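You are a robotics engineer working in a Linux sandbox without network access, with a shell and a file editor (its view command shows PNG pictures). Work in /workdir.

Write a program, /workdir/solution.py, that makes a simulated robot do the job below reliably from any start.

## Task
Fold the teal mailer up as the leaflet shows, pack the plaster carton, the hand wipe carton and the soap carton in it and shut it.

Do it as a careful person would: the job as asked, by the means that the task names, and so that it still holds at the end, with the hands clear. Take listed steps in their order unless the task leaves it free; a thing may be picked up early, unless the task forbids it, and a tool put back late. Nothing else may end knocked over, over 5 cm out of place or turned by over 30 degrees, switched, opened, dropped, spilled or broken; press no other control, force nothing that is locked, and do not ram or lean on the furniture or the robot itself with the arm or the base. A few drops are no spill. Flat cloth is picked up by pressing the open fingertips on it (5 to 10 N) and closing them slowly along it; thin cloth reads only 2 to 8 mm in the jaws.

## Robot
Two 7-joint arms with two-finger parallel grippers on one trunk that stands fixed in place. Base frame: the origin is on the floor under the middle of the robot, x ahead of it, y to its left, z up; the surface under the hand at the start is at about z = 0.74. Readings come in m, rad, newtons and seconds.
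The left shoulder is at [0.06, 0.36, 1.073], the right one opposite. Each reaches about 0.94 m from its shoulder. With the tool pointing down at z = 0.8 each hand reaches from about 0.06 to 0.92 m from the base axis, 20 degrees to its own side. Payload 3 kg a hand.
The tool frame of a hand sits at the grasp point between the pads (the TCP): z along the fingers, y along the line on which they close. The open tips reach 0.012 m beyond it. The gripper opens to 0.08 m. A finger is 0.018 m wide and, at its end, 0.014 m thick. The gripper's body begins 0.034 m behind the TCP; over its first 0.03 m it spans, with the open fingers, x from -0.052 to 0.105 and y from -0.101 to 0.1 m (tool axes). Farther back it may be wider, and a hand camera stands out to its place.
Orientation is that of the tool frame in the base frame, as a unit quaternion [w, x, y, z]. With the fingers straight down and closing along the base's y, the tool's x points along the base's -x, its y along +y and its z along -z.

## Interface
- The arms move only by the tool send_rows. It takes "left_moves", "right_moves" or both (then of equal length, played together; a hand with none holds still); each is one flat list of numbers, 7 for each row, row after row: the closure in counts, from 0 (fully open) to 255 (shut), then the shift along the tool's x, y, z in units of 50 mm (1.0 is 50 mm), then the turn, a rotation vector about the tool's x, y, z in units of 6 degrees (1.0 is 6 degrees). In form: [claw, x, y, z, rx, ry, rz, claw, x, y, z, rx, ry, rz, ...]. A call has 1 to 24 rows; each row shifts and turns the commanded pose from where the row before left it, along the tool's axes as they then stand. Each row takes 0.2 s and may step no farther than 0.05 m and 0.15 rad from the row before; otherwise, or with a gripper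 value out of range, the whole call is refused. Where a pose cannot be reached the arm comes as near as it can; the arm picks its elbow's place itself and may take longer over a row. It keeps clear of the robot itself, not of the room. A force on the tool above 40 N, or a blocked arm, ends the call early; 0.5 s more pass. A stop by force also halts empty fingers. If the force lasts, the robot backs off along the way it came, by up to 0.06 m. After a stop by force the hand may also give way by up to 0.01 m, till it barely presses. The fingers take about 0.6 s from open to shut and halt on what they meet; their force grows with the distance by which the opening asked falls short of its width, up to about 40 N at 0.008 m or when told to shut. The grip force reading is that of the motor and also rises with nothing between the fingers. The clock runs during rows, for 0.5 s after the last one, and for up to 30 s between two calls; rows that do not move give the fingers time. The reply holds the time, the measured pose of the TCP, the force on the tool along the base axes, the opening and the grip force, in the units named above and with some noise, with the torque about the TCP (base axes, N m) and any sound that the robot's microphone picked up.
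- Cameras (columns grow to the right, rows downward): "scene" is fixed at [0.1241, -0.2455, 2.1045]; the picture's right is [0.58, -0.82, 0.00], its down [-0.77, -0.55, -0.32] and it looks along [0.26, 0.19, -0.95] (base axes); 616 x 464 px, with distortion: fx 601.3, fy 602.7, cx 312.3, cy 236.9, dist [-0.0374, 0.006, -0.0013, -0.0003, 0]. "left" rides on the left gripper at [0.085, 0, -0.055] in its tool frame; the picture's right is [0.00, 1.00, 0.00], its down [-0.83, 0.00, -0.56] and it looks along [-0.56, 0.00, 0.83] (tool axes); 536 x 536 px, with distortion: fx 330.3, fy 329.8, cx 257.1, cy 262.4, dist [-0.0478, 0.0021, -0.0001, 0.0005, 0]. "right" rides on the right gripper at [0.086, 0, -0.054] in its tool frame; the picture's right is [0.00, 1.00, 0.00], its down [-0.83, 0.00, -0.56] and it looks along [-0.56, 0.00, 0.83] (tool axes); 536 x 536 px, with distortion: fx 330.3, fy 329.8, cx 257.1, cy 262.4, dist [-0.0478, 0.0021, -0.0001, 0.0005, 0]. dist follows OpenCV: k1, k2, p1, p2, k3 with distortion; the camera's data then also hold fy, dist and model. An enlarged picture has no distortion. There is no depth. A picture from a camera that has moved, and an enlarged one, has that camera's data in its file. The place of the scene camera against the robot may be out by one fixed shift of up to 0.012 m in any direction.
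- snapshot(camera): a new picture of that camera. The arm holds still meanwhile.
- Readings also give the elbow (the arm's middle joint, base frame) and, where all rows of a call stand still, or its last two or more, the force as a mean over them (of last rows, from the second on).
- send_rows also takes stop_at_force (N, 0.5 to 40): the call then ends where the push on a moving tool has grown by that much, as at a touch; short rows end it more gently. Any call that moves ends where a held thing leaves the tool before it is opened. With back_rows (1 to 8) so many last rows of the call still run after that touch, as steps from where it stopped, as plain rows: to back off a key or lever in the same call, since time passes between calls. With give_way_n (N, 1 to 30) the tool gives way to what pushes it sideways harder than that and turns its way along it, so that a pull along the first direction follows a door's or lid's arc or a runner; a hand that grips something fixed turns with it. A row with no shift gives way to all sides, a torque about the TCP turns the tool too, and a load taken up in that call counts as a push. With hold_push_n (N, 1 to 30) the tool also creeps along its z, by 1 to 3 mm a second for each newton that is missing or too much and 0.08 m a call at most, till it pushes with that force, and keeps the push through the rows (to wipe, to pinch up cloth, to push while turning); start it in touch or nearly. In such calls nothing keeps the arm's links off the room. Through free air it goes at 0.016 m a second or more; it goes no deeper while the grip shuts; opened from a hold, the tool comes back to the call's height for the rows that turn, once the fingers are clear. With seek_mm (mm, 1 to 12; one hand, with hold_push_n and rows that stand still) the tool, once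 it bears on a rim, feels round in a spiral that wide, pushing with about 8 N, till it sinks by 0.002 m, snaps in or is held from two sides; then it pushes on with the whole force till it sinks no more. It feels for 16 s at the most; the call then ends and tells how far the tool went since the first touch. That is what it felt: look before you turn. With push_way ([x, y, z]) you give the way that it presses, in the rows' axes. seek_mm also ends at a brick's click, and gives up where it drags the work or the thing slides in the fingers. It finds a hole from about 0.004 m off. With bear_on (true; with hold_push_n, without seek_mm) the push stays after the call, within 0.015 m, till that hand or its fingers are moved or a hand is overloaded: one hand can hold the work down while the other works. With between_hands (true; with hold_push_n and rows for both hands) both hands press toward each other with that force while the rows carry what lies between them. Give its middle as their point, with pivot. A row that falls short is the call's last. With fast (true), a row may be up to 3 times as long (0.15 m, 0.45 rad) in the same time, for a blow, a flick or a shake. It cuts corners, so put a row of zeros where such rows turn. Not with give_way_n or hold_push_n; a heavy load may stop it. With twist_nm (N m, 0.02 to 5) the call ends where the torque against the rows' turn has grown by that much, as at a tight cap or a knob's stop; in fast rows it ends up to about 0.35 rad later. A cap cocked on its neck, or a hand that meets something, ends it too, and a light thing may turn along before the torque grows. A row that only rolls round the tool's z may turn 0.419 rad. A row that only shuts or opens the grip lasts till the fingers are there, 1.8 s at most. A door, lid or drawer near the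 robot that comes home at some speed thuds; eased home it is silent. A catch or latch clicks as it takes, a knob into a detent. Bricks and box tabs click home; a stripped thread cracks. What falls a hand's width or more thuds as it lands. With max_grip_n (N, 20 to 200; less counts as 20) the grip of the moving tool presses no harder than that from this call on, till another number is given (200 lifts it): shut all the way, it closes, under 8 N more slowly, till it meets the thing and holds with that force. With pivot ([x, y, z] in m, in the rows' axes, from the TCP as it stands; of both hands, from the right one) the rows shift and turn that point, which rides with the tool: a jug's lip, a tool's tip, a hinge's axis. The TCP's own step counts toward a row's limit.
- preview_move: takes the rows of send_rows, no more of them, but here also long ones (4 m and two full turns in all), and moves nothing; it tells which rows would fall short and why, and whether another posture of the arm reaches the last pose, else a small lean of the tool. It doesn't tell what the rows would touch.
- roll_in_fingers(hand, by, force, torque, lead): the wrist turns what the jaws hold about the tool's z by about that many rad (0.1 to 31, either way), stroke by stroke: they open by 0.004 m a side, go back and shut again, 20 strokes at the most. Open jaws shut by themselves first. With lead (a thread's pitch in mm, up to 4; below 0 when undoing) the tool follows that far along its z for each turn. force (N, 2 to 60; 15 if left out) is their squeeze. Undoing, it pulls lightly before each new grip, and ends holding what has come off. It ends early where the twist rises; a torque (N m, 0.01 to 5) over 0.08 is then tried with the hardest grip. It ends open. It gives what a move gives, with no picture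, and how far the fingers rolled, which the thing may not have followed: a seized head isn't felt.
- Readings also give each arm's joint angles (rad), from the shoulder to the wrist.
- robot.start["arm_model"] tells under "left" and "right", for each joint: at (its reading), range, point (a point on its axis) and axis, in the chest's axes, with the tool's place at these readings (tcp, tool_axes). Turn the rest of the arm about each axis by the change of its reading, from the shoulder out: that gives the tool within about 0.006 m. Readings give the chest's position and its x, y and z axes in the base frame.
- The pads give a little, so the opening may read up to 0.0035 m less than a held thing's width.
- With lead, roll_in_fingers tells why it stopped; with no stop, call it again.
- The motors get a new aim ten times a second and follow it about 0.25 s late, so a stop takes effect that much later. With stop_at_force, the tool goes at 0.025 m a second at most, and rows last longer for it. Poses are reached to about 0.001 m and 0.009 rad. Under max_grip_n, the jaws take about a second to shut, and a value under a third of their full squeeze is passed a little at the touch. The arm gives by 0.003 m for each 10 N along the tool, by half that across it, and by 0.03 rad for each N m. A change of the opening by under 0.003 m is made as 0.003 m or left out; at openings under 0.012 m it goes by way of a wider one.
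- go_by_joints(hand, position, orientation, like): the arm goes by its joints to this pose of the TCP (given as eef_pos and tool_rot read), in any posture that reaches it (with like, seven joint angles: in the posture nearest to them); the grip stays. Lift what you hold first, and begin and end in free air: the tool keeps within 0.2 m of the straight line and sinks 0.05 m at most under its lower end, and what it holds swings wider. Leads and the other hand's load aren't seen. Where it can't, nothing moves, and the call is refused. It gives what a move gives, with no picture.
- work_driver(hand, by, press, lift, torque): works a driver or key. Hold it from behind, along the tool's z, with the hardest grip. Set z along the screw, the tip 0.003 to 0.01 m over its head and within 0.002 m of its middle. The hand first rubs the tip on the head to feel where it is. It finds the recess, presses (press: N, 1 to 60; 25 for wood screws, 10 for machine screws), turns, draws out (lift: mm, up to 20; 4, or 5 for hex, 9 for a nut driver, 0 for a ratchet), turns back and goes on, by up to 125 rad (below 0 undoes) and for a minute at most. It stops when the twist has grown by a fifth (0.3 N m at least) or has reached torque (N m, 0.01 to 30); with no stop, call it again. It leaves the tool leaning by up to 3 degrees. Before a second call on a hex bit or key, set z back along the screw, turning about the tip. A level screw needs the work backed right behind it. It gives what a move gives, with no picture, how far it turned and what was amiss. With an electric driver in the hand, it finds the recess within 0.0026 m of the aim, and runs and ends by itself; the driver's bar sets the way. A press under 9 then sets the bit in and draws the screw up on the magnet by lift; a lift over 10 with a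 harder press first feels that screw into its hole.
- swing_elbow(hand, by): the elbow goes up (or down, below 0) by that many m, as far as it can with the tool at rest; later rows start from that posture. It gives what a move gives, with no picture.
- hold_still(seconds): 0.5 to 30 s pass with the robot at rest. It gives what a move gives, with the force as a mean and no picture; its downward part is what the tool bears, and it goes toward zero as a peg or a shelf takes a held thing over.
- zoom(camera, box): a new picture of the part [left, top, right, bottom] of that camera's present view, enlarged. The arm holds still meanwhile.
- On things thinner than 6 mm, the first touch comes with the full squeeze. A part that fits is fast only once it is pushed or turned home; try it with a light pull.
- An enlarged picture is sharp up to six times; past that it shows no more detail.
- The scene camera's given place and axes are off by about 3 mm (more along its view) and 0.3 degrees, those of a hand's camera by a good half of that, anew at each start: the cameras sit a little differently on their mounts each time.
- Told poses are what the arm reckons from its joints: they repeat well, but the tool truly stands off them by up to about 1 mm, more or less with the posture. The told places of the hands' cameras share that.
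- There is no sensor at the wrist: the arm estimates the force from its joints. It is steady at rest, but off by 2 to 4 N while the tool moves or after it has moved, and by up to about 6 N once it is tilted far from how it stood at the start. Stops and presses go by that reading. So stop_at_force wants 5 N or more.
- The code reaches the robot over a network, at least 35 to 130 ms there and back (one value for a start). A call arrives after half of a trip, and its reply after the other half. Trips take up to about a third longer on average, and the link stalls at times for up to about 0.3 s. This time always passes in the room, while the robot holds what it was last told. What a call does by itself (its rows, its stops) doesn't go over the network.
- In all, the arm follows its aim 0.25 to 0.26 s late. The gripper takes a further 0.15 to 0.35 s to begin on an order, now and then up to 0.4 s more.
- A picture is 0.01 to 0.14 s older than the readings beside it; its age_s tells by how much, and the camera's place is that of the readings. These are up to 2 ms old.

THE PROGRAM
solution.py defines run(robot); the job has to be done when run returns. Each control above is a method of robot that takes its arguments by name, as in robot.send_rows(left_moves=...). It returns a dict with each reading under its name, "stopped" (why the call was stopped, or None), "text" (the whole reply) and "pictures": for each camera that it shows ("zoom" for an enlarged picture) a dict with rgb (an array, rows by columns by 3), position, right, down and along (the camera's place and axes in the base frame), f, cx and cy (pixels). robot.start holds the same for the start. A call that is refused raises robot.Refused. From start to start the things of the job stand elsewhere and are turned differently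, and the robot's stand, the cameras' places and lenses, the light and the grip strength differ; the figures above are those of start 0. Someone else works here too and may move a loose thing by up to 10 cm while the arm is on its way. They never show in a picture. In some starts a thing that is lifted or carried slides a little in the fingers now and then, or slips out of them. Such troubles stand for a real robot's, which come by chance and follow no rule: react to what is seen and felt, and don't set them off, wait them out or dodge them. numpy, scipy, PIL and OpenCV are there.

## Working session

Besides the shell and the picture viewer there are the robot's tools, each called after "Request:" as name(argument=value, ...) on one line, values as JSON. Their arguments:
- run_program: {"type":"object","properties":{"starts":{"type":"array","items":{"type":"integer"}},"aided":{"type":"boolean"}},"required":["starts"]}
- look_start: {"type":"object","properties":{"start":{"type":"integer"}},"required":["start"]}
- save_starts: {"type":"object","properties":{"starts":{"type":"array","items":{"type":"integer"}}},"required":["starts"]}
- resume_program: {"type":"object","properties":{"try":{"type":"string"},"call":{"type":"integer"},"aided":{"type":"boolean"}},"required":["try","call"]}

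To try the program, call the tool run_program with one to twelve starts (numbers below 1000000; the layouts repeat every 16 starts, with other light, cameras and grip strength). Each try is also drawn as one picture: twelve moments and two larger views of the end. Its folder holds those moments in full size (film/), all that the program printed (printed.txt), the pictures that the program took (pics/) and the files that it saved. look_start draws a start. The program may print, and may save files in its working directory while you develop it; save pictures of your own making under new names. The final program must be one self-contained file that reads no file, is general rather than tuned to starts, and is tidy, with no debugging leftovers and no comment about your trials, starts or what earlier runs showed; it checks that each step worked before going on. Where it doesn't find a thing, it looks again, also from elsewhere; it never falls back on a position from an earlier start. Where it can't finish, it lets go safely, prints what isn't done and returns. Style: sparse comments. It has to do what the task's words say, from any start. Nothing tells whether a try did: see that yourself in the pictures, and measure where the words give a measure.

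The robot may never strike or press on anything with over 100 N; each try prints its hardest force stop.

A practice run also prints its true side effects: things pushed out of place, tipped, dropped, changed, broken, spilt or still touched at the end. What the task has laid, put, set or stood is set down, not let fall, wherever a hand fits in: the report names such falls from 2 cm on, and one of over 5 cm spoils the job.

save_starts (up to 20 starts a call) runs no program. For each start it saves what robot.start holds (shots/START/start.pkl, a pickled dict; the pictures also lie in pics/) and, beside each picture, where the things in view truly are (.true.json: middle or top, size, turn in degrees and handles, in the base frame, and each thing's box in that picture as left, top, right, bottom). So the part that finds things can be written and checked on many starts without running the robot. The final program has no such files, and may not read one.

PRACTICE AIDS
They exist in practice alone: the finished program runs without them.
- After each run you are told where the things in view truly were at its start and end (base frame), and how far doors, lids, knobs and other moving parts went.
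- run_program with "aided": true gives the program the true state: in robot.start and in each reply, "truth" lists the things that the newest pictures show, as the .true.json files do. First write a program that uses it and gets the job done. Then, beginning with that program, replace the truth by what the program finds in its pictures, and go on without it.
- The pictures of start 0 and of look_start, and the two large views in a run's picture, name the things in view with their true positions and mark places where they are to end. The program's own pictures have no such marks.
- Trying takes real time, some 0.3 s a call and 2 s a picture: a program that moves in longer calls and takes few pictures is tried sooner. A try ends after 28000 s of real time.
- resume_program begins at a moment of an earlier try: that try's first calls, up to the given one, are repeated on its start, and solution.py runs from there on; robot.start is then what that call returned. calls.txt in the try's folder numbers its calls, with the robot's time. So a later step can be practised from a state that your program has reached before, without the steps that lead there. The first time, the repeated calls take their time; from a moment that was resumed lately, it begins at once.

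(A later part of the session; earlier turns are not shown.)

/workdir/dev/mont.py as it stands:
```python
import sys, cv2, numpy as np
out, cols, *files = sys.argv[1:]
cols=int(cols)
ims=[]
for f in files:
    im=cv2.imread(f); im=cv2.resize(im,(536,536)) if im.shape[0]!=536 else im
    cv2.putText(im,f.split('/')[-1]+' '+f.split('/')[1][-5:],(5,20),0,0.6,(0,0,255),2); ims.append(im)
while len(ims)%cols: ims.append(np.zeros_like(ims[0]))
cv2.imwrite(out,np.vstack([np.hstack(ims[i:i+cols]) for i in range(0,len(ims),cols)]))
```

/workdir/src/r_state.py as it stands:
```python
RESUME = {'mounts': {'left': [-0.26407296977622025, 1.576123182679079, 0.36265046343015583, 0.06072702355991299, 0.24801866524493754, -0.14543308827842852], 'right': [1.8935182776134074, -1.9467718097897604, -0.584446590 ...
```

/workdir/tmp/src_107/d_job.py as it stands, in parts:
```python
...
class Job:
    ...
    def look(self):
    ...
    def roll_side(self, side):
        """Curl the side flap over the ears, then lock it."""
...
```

Request:
resume_program(try="107_start10005", call=243, aided=true)

```text
start 10005: the program ran to its end; ended at 555 s after 20 calls; force stops 0; side effects: none; picture: runs/110_start10005/film.png
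truly, at the start (base frame, m): teal mailer middle [0.537, 0.024, 0.741], turned -98.0 degrees; plaster carton middle [0.382, -0.226, 0.748], turned -114.0 degrees; teal mailer inside top [0.541, 0.023, 0.743], turned -98.0 degrees; hand wipe carton middle [0.523, -0.311, 0.748], turned -146.0 degrees; soap carton middle [0.386, 0.25, 0.748], turned -46.0 degrees; teal mailer right inner wall middle [0.509, -0.168, 0.741], turned to 0.0 degrees (shut 90.0, open 0.0); teal mailer right wall top middle [0.514, -0.137, 0.741], turned to 0.0 degrees (shut 90.0, open 0.0); teal mailer left back ear middle [0.64, 0.134, 0.741], turned to 0.0 degrees (shut 90.0, open 0.0); teal mailer left wall top middle [0.56, 0.185, 0.741], turned to 0.0 degrees (shut 90.0, open 0.0); teal mailer left outer wall middle [0.555, 0.153, 0.741], turned to -0.0 degrees (shut 90.0, open 0.0); teal mailer left inner wall middle [0.564, 0.216, 0.741], turned to 0.0 degrees (shut 90.0, open 0.0); teal mailer right outer wall middle [0.518, -0.105, 0.741], turned to -0.0 degrees (shut 90.0, open 0.0); teal mailer right back ear middle [0.605, -0.111, 0.741], turned to 0.0 degrees (shut 90.0, open 0.0); teal mailer right front ear middle [0.433, -0.086, 0.741], turned to -0.0 degrees (shut 90.0, open 0.0); teal mailer left lid wing middle [0.726, 0.109, 0.741], turned to 0.0 degrees (shut 90.0, open 0.0); teal mailer left front ear middle [0.469, 0.159, 0.741], turned to -0.0 degrees (shut 90.0, open 0.0)
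truly, at the end (base frame, m): teal mailer middle [0.538, -0.026, 0.741], turned -87.0 degrees; plaster carton middle [0.61, -0.388, 0.748], turned 180.0 degrees; teal mailer inside top [0.542, -0.026, 0.743], turned -87.0 degrees; hand wipe carton middle [0.71, -0.313, 0.748], turned 180.0 degrees; soap carton middle [0.41, 0.278, 0.748], turned 0.0 degrees; teal mailer tuck flap middle [0.63, -0.021, 0.929], turned to 46.3 degrees (shut 90.0, open 0.0); teal mailer left lid wing middle [0.614, 0.089, 0.854], turned to 0.1 degrees (shut 90.0, open 0.0); teal mailer right lid wing middle [0.625, -0.132, 0.854], turned to 0.4 degrees (shut 90.0, open 0.0); teal mailer lid middle [0.619, -0.022, 0.853], turned to -21.2 degrees (shut 90.0, open 0.0); teal mailer right wall top middle [0.543, -0.124, 0.8], turned to 88.3 degrees (shut 90.0, open 0.0); teal mailer left wall top middle [0.533, 0.072, 0.799], turned to 91.9 degrees (shut 90.0, open 0.0); teal mailer right outer wall middle [0.543, -0.127, 0.771], turned to 89.5 degrees (shut 90.0, open 0.0); teal mailer right inner wall middle [0.543, -0.12, 0.771], turned to 91.0 degrees (shut 90.0, open 0.0); teal mailer left outer wall middle [0.533, 0.075, 0.771], turned to 89.5 degrees (shut 90.0, open 0.0); teal mailer right front ear middle [0.51, -0.125, 0.769], turned to 89.5 degrees (shut 90.0, open 0.0); teal mailer left inner wall middle [0.533, 0.068, 0.771], turned to 87.4 degrees (shut 90.0, open 0.0)
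truly, parts that move: teal mailer right inner wall turns from 90 (shut) to 0 (open) degrees: 0 at the start, 0 to 110.3 on the way, 91 at the end; teal mailer right wall top turns from 90 (shut) to 0 (open) degrees: 0 at the start, -0.1 to 97.5 on the way, 88.3 at the end; teal mailer left back ear turns from 90 (shut) to 0 (open) degrees: 0 at the start, 0 to 148.8 on the way, 89.5 at the end; teal mailer left wall top turns from 90 (shut) to 0 (open) degrees: 0 at the start, -0.1 to 99.3 on the way, 91.9 at the end; teal mailer left outer wall turns from 90 (shut) to 0 (open) degrees: -0 at the start, -0 to 90.4 on the way, 89.5 at the end; teal mailer left inner wall turns from 90 (shut) to 0 (open) degrees: 0 at the start, 0 to 110.2 on the way, 87.4 at the end; teal mailer right outer wall turns from 90 (shut) to 0 (open) degrees: -0 at the start, -0 to 90.4 on the way, 89.5 at the end; teal mailer right back ear turns from 90 (shut) to 0 (open) degrees: 0 at the start, 0 to 145.6 on the way, 89.5 at the end
```

```bash
cd /workdir; cut -c1-280 runs/110_start10005/moves.txt; cat runs/110_start10005/looks.txt; echo; cut -c1-260 runs/109_start10005/moves.txt | sed -n 8,34p; cat runs/109_start10005/looks.txt; awk '{printf "%s:%s ", $1,$2}' runs/110_start10005/calls.txt | tail -c 300
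```

```text
244 t519 hold_front:1206 l[-246   -5  104] e1.2 F[ 1 -2  0] o0 r[ 50 -60 111] e0.9 F[ 0 -1  3] o35 li=3 F=90 rfe=90 ri=179 ro=90 rbe=90 lo=39 L=-21 B=88 M[-1 -1] -0 t0
245 t521 hold_front:1208 l[-246   -5  104] e0.9 F[ 0 -1 -1] o0 r[ 50 -59  40] e1.3 F[-1  1  2] o35 lfe=86 M[-1 -1] -0 t0
246 t522 hold_front:1209 l[-246   -5  104] e0.9 F[ 0 -1 -1] o0 r[ 50 -59  40] e1.2 F[-1  1  2] o3  M[-1  0] 0 t0
247 t523 hold_front:1210 l[-246   -5  104] e1.0 F[ 0 -1 -1] o0 r[ 50 -58  40] e1.1 F[0 0 8] o3  M[-2  0] 0 t0
248 t526 roll_side:1280 l[-172   -4  102] e0.5 F[-2 -1  1] o0 r[ 50 -58  40] e1.2 F[0 0 8] o3 lo=60 lfe=88 M[-1  1] -0 t0
249 t528 roll_side:1282 l[-193   -4   95] e0.9 F[-2  0 -1] o46 r[ 50 -58  41] e1.4 F[0 1 7] o3 li=6 lbe=86 M[-2  1] -0 t0
250 t532 roll_side:1283 l[-86  -4  79] e1.5 F[-3 -1  0] o46 r[ 50 -58  41] e1.5 F[1 1 8] o3 li=85 lo=90 lfe=90 lbe=90 M[-1  1] -0 t0
251 t534 lock_side:1300 l[-86  -4  37] e1.4 F[0 0 1] o46 r[ 50 -58  41] e1.5 F[0 1 8] o3 li=137 M[-1  1] -0 t0
252 t535 lock_side:1301 l[-85  -4  32] e2.2 F[-1 -1  1] o46 r[ 50 -58  41] e1.5 F[0 1 8] o3 li=141 M[-1  1] -0 t0
253 t537 lock_side:1302 l[-97  -3  33] e3.3 F[-2  3  5] o9 r[ 51 -58  41] e2.0 F[2 1 8] o3 li=180 M[0 2] -0 t0
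254 t539 lock_side:1305 l[-98  -4  33] e4.0 F[-5  1  8] o9 r[ 51 -58  41] e1.8 F[1 1 7] o3  M[0 1] -0 t0
255 t541 lock_side:1306 l[-98  -4  32] e11.5 F[-8 -4 26] o9 r[ 51 -58  41] e1.8 F[1 2 6] o3  M[0 1] -0 t0 | heard: click, click
256 t544 lock_side:1307 l[-97  -4  27] e7.5 F[-6 -2 17] o26 r[ 50 -58  40] e1.1 F[0 2 7] o3  M[-1  1] -0 t0
257 t546 lock_side:1316 l[-98  -4 122] e2.6 F[-1 -3 -1] o26 r[ 50 -58  40] e1.0 F[-1  1  7] o3  M[-1  1] -0 t0
258 t548 leave_front:1214 l[-98  -4 122] e2.4 F[-1 -3 -1] o26 r[ 50 -58  40] e1.2 F[-1  1  2] o36  M[-1  1] -0 t0
259 t549 leave_front:1215 l[-98  -4 122] e2.3 F[-2 -2 -1] o26 r[ 50 -98 150] e1.2 F[-1  0  0] o36  M[-1  1] -0 t0
260 t550 views:845 l[-98  -5 272] e2.0 F[-2 -1 -1] o26 r[ 50 -97 269] e1.0 F[-1  1  2] o36 T=46 M[-1  1] -0 t0
261 t554 views:845 l[-143    5  336] e1.5 F[-1 -1  0] o80 r[133 -10 334] e0.7 F[-2  0  0] o80  M[-1  1] -0 t0
look@263 t554 (539 -27 -86.7) F=90 B=90 L=-21 T=46 rfe=90 rbe=90 ro=90 ri=180 lfe=90 lbe=90 lo=90 li=180 q0.89 1s ERR [0.6 1.4] 0.4 

307 t643 roll_side:1283 l[-86  -3  77] e1.7 F[-2 -2  0] o46 r[ 50 -59  41] e1.9 F[0 0 8] o3 lbe=90 M[-1  0] -0 t0
308 t645 lock_side:1300 l[-86  -2  36] e1.8 F[-1 -1  0] o46 r[ 50 -59  41] e1.9 F[0 0 8] o3  M[-1  0] -0 t0
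309 t646 lock_side:1301 l[-85  -2  31] e2.0 F[-2 -1 -2] o46 r[ 50 -59  41] e1.9 F[0 0 8] o3  M[-1  0] -0 t0
310 t648 lock_side:1302 l[-98  -3  30] e1.5 F[-2 -2 -1] o9 r[ 50 -58  41] e1.9 F[1 0 7] o3  M[-1  0] -0 t0
311 t650 lock_side:1305 l[-98  -3  30] e1.5 F[-3 -2  2] o9 r[ 50 -58  41] e1.9 F[1 1 7] o3  M[-1  0] -0 t0
312 t652 lock_side:1306 l[-98  -3  30] e9.5 F[-7 -6 22] o9 r[ 50 -59  41] e1.9 F[0 1 7] o3  M[-1  0] -0 t0
313 t655 lock_side:1307 l[-97  -3  26] e7.4 F[-6 -6 17] o26 r[ 50 -59  41] e1.9 F[0 0 7] o3  M[-1  0] -0 t0
314 t657 lock_side:1312 l[-98  -2  29] e2.0 F[-2 -1 -1] o26 r[ 50 -59  41] e1.9 F[1 0 7] o3  M[-1  0] -0 t0
315 t659 lock_side:1305 l[-98  -2  29] e1.8 F[-2 -1 -1] o9 r[ 50 -59  41] e1.9 F[ 0 -1  7] o3  M[-1  0] -0 t0
316 t662 lock_side:1306 l[-98  -2  29] e8.9 F[-7 -6 19] o9 r[ 50 -59  41] e1.9 F[0 1 6] o3  M[-1  0] -0 t0
317 t664 lock_side:1307 l[-96  -3  26] e7.8 F[-3 -2 16] o26 r[ 50 -59  41] e2.0 F[1 0 6] o3  M[0 0] -0 t0
318 t665 lock_side:1312 l[-98  -2  29] e2.1 F[-2 -1 -1] o26 r[ 50 -59  41] e2.0 F[ 1 -1  6] o3  M[0 0] -0 t0
319 t668 lock_side:1305 l[-98  -2  29] e1.7 F[-2 -1 -1] o9 r[ 50 -59  41] e2.0 F[1 0 7] o3  M[-1  0] 0 t0
320 t670 lock_side:1306 l[-98  -2  29] e8.8 F[-7 -5 19] o9 r[ 50 -59  41] e2.0 F[1 0 6] o3  M[-1  0] 0 t0
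321 t673 lock_side:1307 l[-97  -2  26] e7.7 F[-4 -4 18] o26 r[ 50 -59  41] e2.0 F[1 1 6] o3  M[0 0] 0 t0
322 t674 lock_side:1312 l[-98  -3  29] e1.5 F[-1 -1 -1] o26 r[ 50 -59  41] e2.0 F[ 1 -1  7] o3  M[0 0] 0 t0
323 t677 lock_side:1305 l[-98  -3  30] e1.4 F[-3 -1 -1] o9 r[ 50 -59  41] e1.9 F[1 0 7] o3  M[-1  0] -0 t0
324 t679 lock_side:1306 l[-98  -3  30] e9.7 F[-8 -6 22] o9 r[ 50 -59  41] e1.8 F[0 1 6] o3  M[-1  0] -0 t0
325 t681 lock_side:1307 l[-98  -2  27] e7.5 F[-1 -2  3] o26 r[ 51 -59  41] e1.9 F[0 1 3] o3  M[0 0] -0 t0 STOP stopped in row 1 (left hand): the force on the tool passed its limit at 40 N (the readings
326 t682 lock_side:1307 l[-98  -2  26] e6.7 F[ 0  2 16] o26 r[ 50 -59  41] e0.1 F[1 1 1] o3  M[0 0] -0 t0
327 t684 lock_side:1307 l[-97  -2  26] e7.6 F[-2  0 19] o26 r[ 50 -59  41] e0.2 F[0 1 1] o3  M[0 0] -0 t0
328 t685 lock_side:1312 l[-99  -5  28] e1.3 F[-2 -1  0] o26 r[ 51 -59  41] e0.1 F[0 0 2] o3  M[0 0] -0 t0
329 t688 lock_side:1305 l[-98  -4  29] e0.8 F[ 1 -2  0] o9 r[ 50 -58  41] e0.6 F[-2  2  1] o3  M[-1  0] -0 t0
330 t690 lock_side:1306 l[-98  -4  28] e8.2 F[-3 -6 22] o9 r[ 50 -59  41] e0.3 F[-2  3  1] o3  M[-1  0] -0 t0
331 t692 lock_side:1307 l[-99  -4  27] e7.3 F[-1 -1  0] o22 r[ 51 -59  41] e0.1 F[0 0 1] o3  M[0 0] -0 t0 STOP stopped in row 1 (left hand): the force on the tool passed its limit at 40 N (the readings
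332 t693 lock_side:1307 l[-97  -4  26] e6.5 F[-4 -5 16] o26 r[ 51 -59  41] e0.0 F[0 1 1] o3  M[0 0] -0 t0
333 t695 lock_side:1307 l[-97  -4  26] e7.3 F[-5 -5 19] o26 r[ 51 -59  41] e0.1 F[0 1 1] o3  M[0 0] -0 t0
look@356 t736 (541 -26 -86.6) F=90 B=90 L=-21 T=45 rfe=90 rbe=90 ro=90 ri=180 lfe=103 lbe=103 lo=91 li=100 q0.82 6s ERR [0.8 1.4] 0.2 li-80
234:500.3 235:502.3 236:506.0 237:508.5 238:509.9 239:511.4 240:513.0 241:514.8 242:515.0 243:515.2 244:519.1 245:520.6 246:522.5 247:523.3 248:526.5 249:528.3 250:532.0 251:534.0 252:535.0 253:537.1 254:538.9 255:541.1 256:544.0 257:546.0 258:547.5 259:548.9 260:550.5 261:554.5 262:554.6 263:554.9 
```

```bash
cd /workdir; cat > solution.py <<'E'
def run(robot):
    print([l for l in robot.start['text'].splitlines() if not l.startswith(('right_', 'chest', 'left_joint', 'left_elbow'))])
E
```

```text
(no output)
```

Request:
resume_program(try="107_start10005", call=253)

```text
start 10005: the program ran to its end; ended at 539 s after 0 calls; force stops 0; side effects: refill box front is still touched; refill box left side is still touched; refill box left inner is still touched; picture: runs/111_start10005/film.png
truly, at the start (base frame, m): teal mailer middle [0.537, 0.024, 0.741], turned -98.0 degrees; plaster carton middle [0.382, -0.226, 0.748], turned -114.0 degrees; teal mailer inside top [0.541, 0.023, 0.743], turned -98.0 degrees; hand wipe carton middle [0.523, -0.311, 0.748], turned -146.0 degrees; soap carton middle [0.386, 0.25, 0.748], turned -46.0 degrees; teal mailer right inner wall middle [0.509, -0.168, 0.741], turned to 0.0 degrees (shut 90.0, open 0.0); teal mailer right wall top middle [0.514, -0.137, 0.741], turned to 0.0 degrees (shut 90.0, open 0.0); teal mailer left back ear middle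 [0.64, 0.134, 0.741], turned to 0.0 degrees (shut 90.0, open 0.0); teal mailer left wall top middle [0.56, 0.185, 0.741], turned to 0.0 degrees (shut 90.0, open 0.0); teal mailer left outer wall middle [0.555, 0.153, 0.741], turned to -0.0 degrees (shut 90.0, open 0.0); teal mailer left inner wall middle [0.564, 0.216, 0.741], turned to 0.0 degrees (shut 90.0, open 0.0); teal mailer right outer wall middle [0.518, -0.105, 0.741], turned to -0.0 degrees (shut 90.0, open 0.0); teal mailer right back ear middle [0.605, -0.111, 0.741], turned to 0.0 degrees (shut 90.0, open 0.0); teal mailer right front ear middle [0.433, -0.086, 0.741], turned to -0.0 degrees (shut 90.0, open 0.0); teal mailer left lid wing middle [0.726, 0.109, 0.741], turned to 0.0 degrees (shut 90.0, open 0.0); teal mailer left front ear middle [0.469, 0.159, 0.741], turned to -0.0 degrees (shut 90.0, open 0.0)
truly, at the end (base frame, m): teal mailer middle [0.538, -0.025, 0.741], turned -87.0 degrees; plaster carton middle [0.61, -0.388, 0.748], turned 180.0 degrees; teal mailer inside top [0.542, -0.025, 0.743], turned -87.0 degrees; hand wipe carton middle [0.71, -0.313, 0.748], turned 180.0 degrees; soap carton middle [0.41, 0.278, 0.748], turned 0.0 degrees; teal mailer left inner wall middle [0.533, 0.069, 0.772], turned to 100.3 degrees (shut 90.0, open 0.0); teal mailer left outer wall middle [0.533, 0.076, 0.771], turned to 89.8 degrees (shut 90.0, open 0.0); teal mailer left wall top middle [0.533, 0.072, 0.8], turned to 80.1 degrees (shut 90.0, open 0.0); teal mailer left front ear middle [0.5, 0.07, 0.769], turned to 89.5 degrees (shut 90.0, open 0.0); teal mailer left back ear middle [0.566, 0.074, 0.77], turned to 89.5 degrees (shut 90.0, open 0.0); teal mailer front wall middle [0.479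, -0.029, 0.77], turned to 89.9 degrees (shut 90.0, open 0.0); teal mailer right front ear middle [0.511, -0.124, 0.769], turned to 89.5 degrees (shut 90.0, open 0.0); teal mailer right inner wall middle [0.544, -0.119, 0.771], turned to 91.1 degrees (shut 90.0, open 0.0); teal mailer right wall top middle [0.544, -0.123, 0.8], turned to 88.2 degrees (shut 90.0, open 0.0); teal mailer right outer wall middle [0.544, -0.126, 0.771], turned to 89.5 degrees (shut 90.0, open 0.0); teal mailer right back ear middle [0.578, -0.121, 0.77], turned to 89.5 degrees (shut 90.0, open 0.0)
truly, parts that move: teal mailer right inner wall turns from 90 (shut) to 0 (open) degrees: 0 at the start, 0 to 91.1 on the way, 91.1 at the end; teal mailer right wall top turns from 90 (shut) to 0 (open) degrees: 0 at the start, 0 to 88.3 on the way, 88.2 at the end; teal mailer left back ear turns from 90 (shut) to 0 (open) degrees: 0 at the start, 0 to 90 on the way, 89.5 at the end; teal mailer left wall top turns from 90 (shut) to 0 (open) degrees: 0 at the start, 0 to 99.3 on the way, 80.1 at the end; teal mailer left outer wall turns from 90 (shut) to 0 (open) degrees: -0 at the start, -0 to 90.4 on the way, 89.8 at the end; teal mailer left inner wall turns from 90 (shut) to 0 (open) degrees: 0 at the start, 0 to 100.3 on the way, 100.3 at the end; teal mailer right outer wall turns from 90 (shut) to 0 (open) degrees: -0 at the start, -0 to 89.5 on the way, 89.5 at the end; teal mailer right back ear turns from 90 (shut) to 0 (open) degrees: 0 at the start, 0 to 89.5 on the way, 89.5 at the end
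['clock: 539.3', 'left_eef_pos: [0.5285, 0.0719, 0.772]', 'left_tool_rot: [-0.001, -0.029, 1.0, 0.002]', 'left_contact_force: [0.7, 1.9, 3.2]', 'left_mean force: [1.02, 2.01, 4.29]', 'left_wrist_torque: [-0.43, -0.42, 0.0]', 'left_opening: 0.009', 'left_grasp_force: 33.7', "left joints allow a turn about the tool's z of: [5.061, -2.094]", 'heard: click, click']
```

```bash
cd /workdir; cp tmp/solution_107_final.py solution.py; grep snapshot runs/107_start10015/calls.txt | awk '{printf "%s:%s ", $1,$2}'; echo; ls runs/107_start10015/pics | grep png | tr '\n' ' '
```

```text
4:8.5 5:8.7 7:14.6 8:14.8 10:17.7 11:17.9 16:31.2 18:32.7 26:49.4 27:49.5 29:52.9 31:54.1 40:67.2 48:82.2 50:83.3 59:97.6 62:102.0 63:102.2 78:146.0 79:146.2 81:165.6 82:165.7 84:169.2 85:169.4 93:188.6 94:188.7 111:220.2 112:220.4 125:248.5 126:248.7 139:276.8 140:277.0 154:305.0 155:305.1 170:342.7 171:342.9 182:371.5 183:371.7 200:416.8 201:417.0 224:469.9 225:470.2 239:497.3 240:497.4 289:602.5 290:602.7 340:707.7 341:707.9 355:744.5 356:744.6 358:750.6 359:750.7 376:785.7 377:785.9 391:813.4 392:813.6 411:851.9 412:852.1 414:857.8 416:858.9 422:868.9 429:881.4 430:881.5 432:887.7 434:888.9 440:897.5 447:908.3 448:908.5 450:914.0 457:922.3 460:927.4 462:928.5 468:938.2 475:949.6 476:949.8 494:992.9 495:993.1 514:1039.0 515:1039.2 525:1059.0 526:1059.1 533:1075.0 534:1075.2 551:1117.0 552:1117.2 
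000_left.png 000_right.png 000_scene.png 005_left.png 006_right.png 009_left.png 010_right.png 012_left.png 013_right.png 020_right.png 022_right.png 033_left.png 034_right.png 037_right.png 039_right.png 050_right.png 060_right.png 063_right.png 074_right.png 078_left.png 079_right.png 099_left.png 100_right.png 103_left.png 104_right.png 106_left.png 107_right.png 117_left.png 118_right.png 138_left.png 139_right.png 154_left.png 155_right.png 170_left.png 171_right.png 186_left.png 187_right.png 204_left.png 205_right.png 217_left.png 218_right.png 237_left.png 238_right.png 263_left.png 264_right.png 279_left.png 280_right.png 333_left.png 334_right.png 387_left.png 388_right.png 403_left.png 404_right.png 406_left.png 407_right.png 425_left.png 426_right.png 441_left.png 442_right.png 461_left.png 462_right.png 465_right.png 467_right.png 473_right.png 480_left.png 481_right.png 483_right.png 485_right.png 491_right.png 499_left.png 500_right.png 502_right.png 509_right.png 512_left.png 514_left.png 520_left.png 527_left.png 528_right.png 547_left.png 548_right.png 568_left.png 569_right.png 579_left.png 580_right.png 588_left.png 589_right.png 606_left.png 607_right.png 
```

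```bash
cd /workdir; P=runs/107_start10015/pics; python3 dev/mont.py tmp/m1.png 4 $P/280_right.png $P/334_right.png $P/388_right.png $P/404_right.png $P/279_left.png $P/333_left.png $P/387_left.png $P/403_left.png
```

```text
(no output)
```

View /workdir/tmp/m1.png

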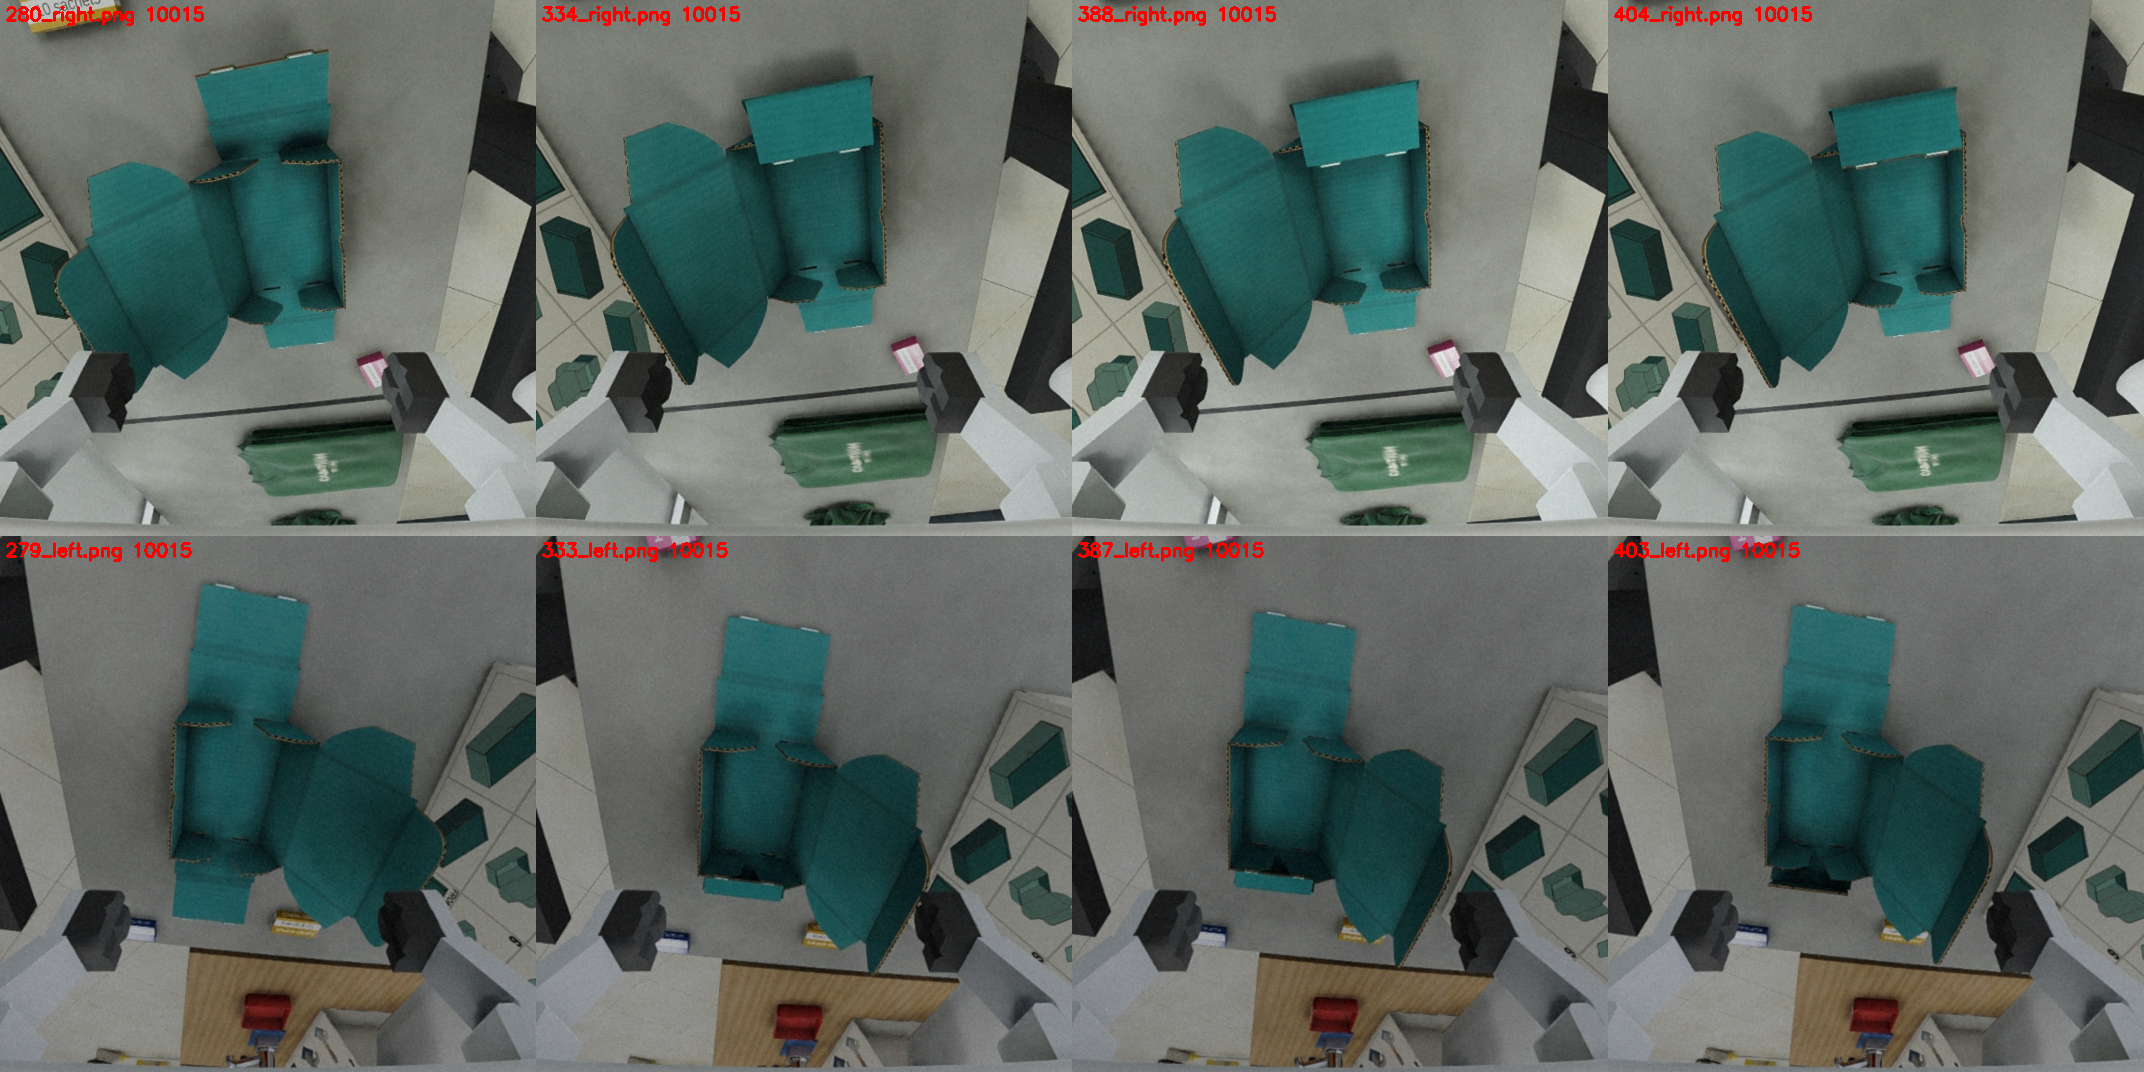

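```bash
cd /workdir; python3 dev/res2.py 107_start10015 240 108_start10005 207 | head -1; cat > src/x_exp.py <<'E'
def EXP(job, spy):
    job.roll_side(1); job.look()
E
src/mk.sh a_base.py b_vision.py c_poses.py d_job.py e_run.py r_state.py z_dev.py x_exp.py; sed -n 240,358p runs/107_start10015/calls.txt | awk '{printf "%s:%s ", $1,$2}'
```

```text
[531.95656778 -75.32903653   0.        ] -90.31827521050954 {'front': 87, 'back': 56, 'lid': -14, 'tuck': 33, ('front ear', 1): 85, ('back ear', 1): 83, ('wing', 1): -1, ('outer', 1): 37, ('inner', 1): 6, ('front ear', -1): 86, ('back ear', -1): 84, ('wing', -1): 0, ('outer', -1): -1, ('inner', -1): 3} 0.9453049604400575
240:497.4 241:504.9 242:506.2 243:508.6 244:511.9 245:514.9 246:516.6 247:520.2 248:522.1 249:523.1 250:525.9 251:527.6 252:529.9 253:532.9 254:534.0 255:536.8 256:538.9 257:541.7 258:542.8 259:545.4 260:547.5 261:550.0 262:551.1 263:553.7 264:555.8 265:558.3 266:559.4 267:562.0 268:564.1 269:566.6 270:567.7 271:570.3 272:572.5 273:574.9 274:576.0 275:578.6 276:580.8 277:583.3 278:584.4 279:587.0 280:589.1 281:591.5 282:592.7 283:594.1 284:595.3 285:597.2 286:598.2 287:599.4 288:602.5 289:602.5 290:602.7 291:611.0 292:612.3 293:614.5 294:616.8 295:620.4 296:621.9 297:622.9 298:624.8 299:626.5 300:628.7 301:631.6 302:632.8 303:635.5 304:637.6 305:640.3 306:641.5 307:644.0 308:646.2 309:648.4 310:649.5 311:652.1 312:654.2 313:656.9 314:658.0 315:660.6 316:662.8 317:665.5 318:666.7 319:669.5 320:671.6 321:674.5 322:675.6 323:678.2 324:680.3 325:683.0 326:684.1 327:686.7 328:688.8 329:691.7 330:692.8 331:694.3 332:695.6 333:697.5 334:698.6 335:699.8 336:703.0 337:703.7 338:706.9 339:707.7 340:707.7 341:707.9 342:716.1 343:717.6 344:719.6 345:721.9 346:725.5 347:726.5 348:728.1 349:731.5 350:735.3 351:736.8 352:738.8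 353:741.3 354:744.5 355:744.5 356:744.6 357:750.5 358:750.6 
```

Request:
resume_program(try="107_start10015", call=240, aided=true)

```text
start 10015: the program ran to its end; ended at 600 s after 50 calls; force stops 4, the hardest at 40 N; side effects: none; picture: runs/112_start10015/film.png
truly, at the start (base frame, m): teal mailer middle [0.655, 0.027, 0.741], turned 85.0 degrees; plaster carton middle [0.376, -0.29, 0.748], turned -79.0 degrees; teal mailer inside top [0.651, 0.027, 0.743], turned 85.0 degrees; hand wipe carton middle [0.555, -0.274, 0.748], turned -132.0 degrees; soap carton middle [0.409, 0.231, 0.748], turned 110.0 degrees; teal mailer right back ear middle [0.581, 0.158, 0.741], turned to 0.0 degrees (shut 90.0, open 0.0); teal mailer right wall top middle [0.67, 0.188, 0.741], turned to 0.0 degrees (shut 90.0, open 0.0); teal mailer right inner wall middle [0.673, 0.22, 0.741], turned to 0.0 degrees (shut 90.0, open 0.0); teal mailer right outer wall middle [0.667, 0.156, 0.741], turned to -0.0 degrees (shut 90.0, open 0.0); teal mailer right lid wing middle [0.491, 0.153, 0.741], turned to 0.0 degrees (shut 90.0, open 0.0); teal mailer left back ear middle [0.558, -0.089, 0.741], turned to 0.0 degrees (shut 90.0, open 0.0); teal mailer left inner wall middle [0.638, -0.167, 0.741], turned to 0.0 degrees (shut 90.0, open 0.0); teal mailer left lid wing middle [0.47, -0.068, 0.741], turned to 0.0 degrees (shut 90.0, open 0.0); teal mailer back wall middle [0.568, 0.035, 0.741], turned to -0.0 degrees (shut 90.0, open 0.0); teal mailer right front ear middle [0.753, 0.142, 0.741], turned to -0.0 degrees (shut 90.0, open 0.0); teal mailer left wall top middle [0.64, -0.135, 0.741], turned to 0.0 degrees (shut 90.0, open 0.0)
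truly, at the end (base frame, m): teal mailer middle [0.526, -0.077, 0.741], turned -89.0 degrees; plaster carton middle [0.39, -0.423, 0.748], turned -180.0 degrees; teal mailer inside top [0.53, -0.077, 0.743], turned -89.0 degrees; hand wipe carton middle [0.692, -0.354, 0.748], turned 178.0 degrees; soap carton middle [0.409, 0.231, 0.748], turned 110.0 degrees; teal mailer tuck flap middle [0.681, -0.075, 0.908], turned to 44.9 degrees (shut 90.0, open 0.0); teal mailer right lid wing middle [0.65, -0.186, 0.839], turned to 0.1 degrees (shut 90.0, open 0.0); teal mailer left lid wing middle [0.647, 0.035, 0.839], turned to 0.1 degrees (shut 90.0, open 0.0); teal mailer right inner wall middle [0.528, -0.186, 0.802], turned to 69.4 degrees (shut 90.0, open 0.0); teal mailer lid middle [0.648, -0.076, 0.838], turned to -11.8 degrees (shut 90.0, open 0.0); teal mailer right wall top middle [0.528, -0.213, 0.791], turned to 41.5 degrees (shut 90.0, open 0.0); teal mailer right back ear middle [0.576, -0.177, 0.778], turned to 83.2 degrees (shut 90.0, open 0.0); teal mailer left back ear middle [0.574, 0.024, 0.778], turned to 84.1 degrees (shut 90.0, open 0.0); teal mailer right front ear middle [0.492, -0.177, 0.771], turned to 85.9 degrees (shut 90.0, open 0.0); teal mailer right outer wall middle [0.528, -0.196, 0.764], turned to 51.7 degrees (shut 90.0, open 0.0); teal mailer left front ear middle [0.49, 0.022, 0.771], turned to 85.7 degrees (shut 90.0, open 0.0)
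truly, parts that move: teal mailer right back ear turns from 90 (shut) to 0 (open) degrees: 0 at the start, 0 to 145.4 on the way, 83.2 at the end; teal mailer right wall top turns from 90 (shut) to 0 (open) degrees: 0 at the start, -0.1 to 75.8 on the way, 41.5 at the end; teal mailer right inner wall turns from 90 (shut) to 0 (open) degrees: 0 at the start, 0 to 122.9 on the way, 69.4 at the end; teal mailer right outer wall turns from 90 (shut) to 0 (open) degrees: -0 at the start, -0 to 90.6 on the way, 51.7 at the end; teal mailer right lid wing turns from 90 (shut) to 0 (open) degrees: 0 at the start, 0 to 0.1 on the way, 0.1 at the end; teal mailer left back ear turns from 90 (shut) to 0 (open) degrees: 0 at the start, 0 to 146.8 on the way, 84.1 at the end; teal mailer left inner wall turns from 90 (shut) to 0 (open) degrees: 0 at the start, 0 to 0.1 on the way, 0.1 at the end; teal mailer left lid wing turns from 90 (shut) to 0 (open) degrees: 0 at the start, 0 to 0.1 on the way, 0.1 at the end
```

```bash
cd /workdir; cut -c1-250 runs/112_start10015/moves.txt | sed -n '1,22p;42,50p'; cat runs/112_start10015/looks.txt; for d in runs/10[2-8]_*; do [ -f $d/looks.txt ] && echo -n "$d " && grep -o " B=[0-9]*" $d/looks.txt | tr -d '\n' && echo; done;  sed -n '/def crease_back/,/def hold_front/p' src/d_job.py; grep -n "hold_tuck\|roll_side\|lock_side" runs/108_start10005/moves.txt | head -8 | cut -c1-220
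```

```text
241 t501 hold_tuck:1264 l[-51 181 227] e1.7 F[-1  1  0] o60 r[249  -3 100] e1.4 F[0 0 3] o0 ri=3 T=32 ro=39 L=-14 rfe=86 rbe=83 lbe=84 B=56 M[0 0] 0 t0
242 t503 hold_tuck:1265 l[-50 185 160] e1.2 F[-2  0  2] o60 r[250  -4 100] e1.7 F[0 0 2] o0  M[0 0] 0 t0
243 t505 hold_tuck:1266 l[-51 184 160] e1.3 F[-1  1  1] o3 r[250  -4 100] e1.5 F[0 0 2] o0  M[0 1] 0 t0
244 t508 hold_tuck:1267 l[-50  85 194] e0.6 F[ 0  2 -1] o3 r[250  -3 100] e1.4 F[-1  1  2] o0 T=58 L=-10 B=76 M[  2 -12] 0 t1
245 t512 roll_side:1280 r[173  -4 102] e1.3 F[0 0 2] o0 ro=60 M[  2 -12] 1 t1
246 t514 roll_side:1282 r[194  -3  93] e1.2 F[-2  1  2] o46 ri=5 M[  2 -12] 1 t1
247 t517 roll_side:1283 r[87 -4 77] e1.0 F[2 2 5] o46 ri=89 ro=91 rbe=99 rfe=94 B=78 F=86 M[ -2 -13] -0 t1
248 t519 lock_side:1300 r[86 -4 36] e0.6 F[-2  1  5] o46 ri=142 ro=88 rbe=90 rfe=89 M[ 2 -9] 0 t0
249 t520 lock_side:1301 r[86 -4 31] e0.8 F[-3  0  6] o47 T=56 M[ 3 -8] 1 t0
250 t523 lock_side:1302 r[99 -4 30] e0.6 F[-2  2  3] o9 ro=90 ri=179 L=-12 B=80 M[ 2 -8] 1 t0
251 t525 lock_side:1305 r[99 -4 30] e0.8 F[-1  0  5] o9 L=-14 M[ 1 -7] 1 t0
252 t527 lock_side:1306 r[98 -3 30] e9.2 F[ 1 -4 27] o9 B=82 M[ 1 -7] 1 t0
253 t530 lock_side:1307 r[98 -3 28] e9.2 F[ 0 -1 26] o26 ri=169 L=-15 M[ 1 -7] 0 t0
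254 t531 lock_side:1312 r[99 -4 29] e0.7 F[0 2 5] o26  M[ 1 -7] 0 t0
255 t533 lock_side:1305 r[99 -4 29] e0.5 F[-1  4  3] o9 ri=180 M[ 1 -7] 1 t0
256 t536 lock_side:1306 r[99 -3 29] e8.5 F[ 2 -1 25] o9  M[ 1 -6] 1 t0
257 t538 lock_side:1307 r[98 -3 28] e8.6 F[-1 -1 24] o26 ri=169 M[ 1 -6] 0 t0
258 t540 lock_side:1312 r[100  -4  29] e1.2 F[-2  2  2] o26  M[ 1 -6] 1 t0
259 t542 lock_side:1305 r[99 -4 29] e0.7 F[0 2 1] o9 ri=180 M[ 1 -5] 1 t0
260 t544 lock_side:1306 r[99 -4 28] e8.2 F[ 1 -3 24] o9  M[ 1 -5] 1 t0
261 t547 lock_side:1307 r[98 -3 28] e9.2 F[ 3 -5 28] o26 ri=176 M[ 1 -4] 0 t0
262 t548 lock_side:1312 r[99 -4 29] e0.2 F[0 0 2] o26 ri=169 M[ 1 -5] 1 t0
282 t590 lock_side:1312 r[99 -4 29] e0.6 F[ 0 -1  1] o26 ri=169 M[ 2 -1] 1 t0
283 t592 lock_side:1314 r[80 -4 36] e1.1 F[ 2  0 -1] o76 ri=112 ro=71 rfe=87 rbe=86 L=-12 M[ 1 -2] 1 t0
284 t593 lock_side:1316 r[ 79  -4 136] e1.0 F[-1  0 -1] o76 L=-10 rbe=83 ro=52 B=80 M[ 2 -5] 1 t0
285 t595 roll_side:1287 l[-50  85 194] e0.8 F[-1 -1  0] o60 r[ 79  -4 136] e0.8 F[-1  0  0] o76 T=47 B=72 M[ 2 -5] 1 t0
286 t596 roll_side:1288 l[-50  47 248] e0.8 F[ 0 -1  0] o59 r[ 79  -4 135] e0.9 F[-1  0  0] o76 T=45 L=-12 B=63 M[ 2 -6] 1 t0
287 t597 views:845 l[-52  49 271] e3.2 F[-5  0  3] o59 r[ 82  -4 267] e4.0 F[ 7 -1 -4] o76  M[ 2 -6] 1 t0
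288 t600 views:845 l[-176   10  324] e4.5 F[-1  0  1] o80 r[ 93  14 326] e3.7 F[ 0 -1 -2] o80 lfe=86 M[ 2 -6] 1 t0
look@290 t600 (526 -77 -89.5) F=86 B=63 L=-12 T=46 rfe=84 rbe=84 ro=52 ri=111 lfe=85 lbe=84 li=4 q0.94 8s ERR [-0.3  0.6] -0.5 
runs/102_start7001  B=31 B=74 B=69 B=90
runs/102_start7003  B=32 B=73 B=68 B=90
runs/102_start7006  B=32 B=72 B=69 B=90
runs/102_start7007 
runs/102_start7009  B=32 B=73 B=69 B=90
runs/102_start7011  B=32 B=72 B=69 B=90
runs/102_start7012  B=31 B=72 B=69
runs/102_start7013  B=33 B=73 B=68 B=90
runs/104_start7007 
runs/105_start8000  B=31 B=73 B=69 B=90
runs/105_start8002  B=32 B=71 B=68 B=90
runs/105_start8004  B=32 B=72 B=68 B=90
runs/105_start8006  B=32 B=72 B=67 B=90
runs/105_start8007  B=32 B=73 B=69 B=90
runs/105_start8008  B=32 B=72 B=69 B=90
runs/105_start8010  B=32 B=72 B=68 B=90
runs/105_start8012  B=32 B=74 B=70 B=90
runs/105_start8013  B=33 B=72 B=67 B=90
runs/105_start8015  B=32 B=73 B=68 B=90
runs/108_start10005  B=32 B=73 B=69 B=90
    def crease_back(self):
        self.hoist((-38, -26), rz(6) @ ry(3) @ rx(-3) @ PLUMB, 59, 50, 85, 105, 45)
        self.fold.update(back=35, lid=0, tuck=35)

    def fold_back(self):
        """Push the back wall over from under the lid."""
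        crease, axes = self.box.sub(-36, 59, 180), rz(6) @ ry(3) @ rx(-3) @ PLUMB
        self.reach({'left': pusher(crease, -215, 45, 38), 'right': corner(self.box, (-38, -26, 110), axes)})
        self.press('right', self.box, -38, -26, axes, 16)
        self.move({'left': pusher(crease, -150, 45, 38)})
        self.move({'left': pusher(crease, -12, 50, 40)}, step=8)
        self.move({'left': [on_face(crease, a, 52, 42) for a in np.linspace(98, 139, 12)]})
        self.arms.dwell(6)
        self.move({'left': [on_face(crease, a, 52, 42) for a in range(133, 80, -12)] + [pusher(crease, -170, 45, 38)]},
                  step=20)
        self.fold.update(back=68, lid=-27, tuck=33)

    def hold_front(self, side, worker=None, aside=1):
171:208 t446 hold_tuck:1264 l[-50 169 231] e2.1 F[ 0 -1 -2] o60 r[248  -3 102] e1.6 F[-1  0  2] o0  M[-1  0] -0 t0
172:209 t448 hold_tuck:1265 l[-51 175 164] e1.6 F[-1  0 -1] o60 r[248  -3 102] e1.4 F[-2  0  1] o0  M[-1  0] -0 t0
173:210 t450 hold_tuck:1266 l[-50 174 164] e1.8 F[-1  1  0] o3 r[248  -3 102] e1.3 F[-1  0  1] o0  M[0 1] 0 t0
174:211 t453 hold_tuck:1267 l[-49  84 193] e1.2 F[-2  1 -1] o3 r[248  -4 102] e1.4 F[-1  0  2] o0 T=59 L=-18 B=82 M[  1 -10] -0 t1
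175:212 t456 roll_side:1280 r[173  -4 104] e1.8 F[-1  1  2] o0 ro=58 M[ 2 -9] 0 t1
176:213 t458 roll_side:1282 r[194  -3  96] e1.6 F[0 1 1] o46 ri=10 M[ 1 -8] 1 t1
177:214 t462 roll_side:1283 r[87 -4 79] e1.6 F[1 2 4] o46 ri=85 ro=90 rbe=90 rfe=90 M[-1 -9] -0 t1
178:215 t464 lock_side:1300 r[86 -3 39] e2.6 F[-3  1  5] o46 ri=138 T=57 B=84 M[ 1 -7] 0 t0
```

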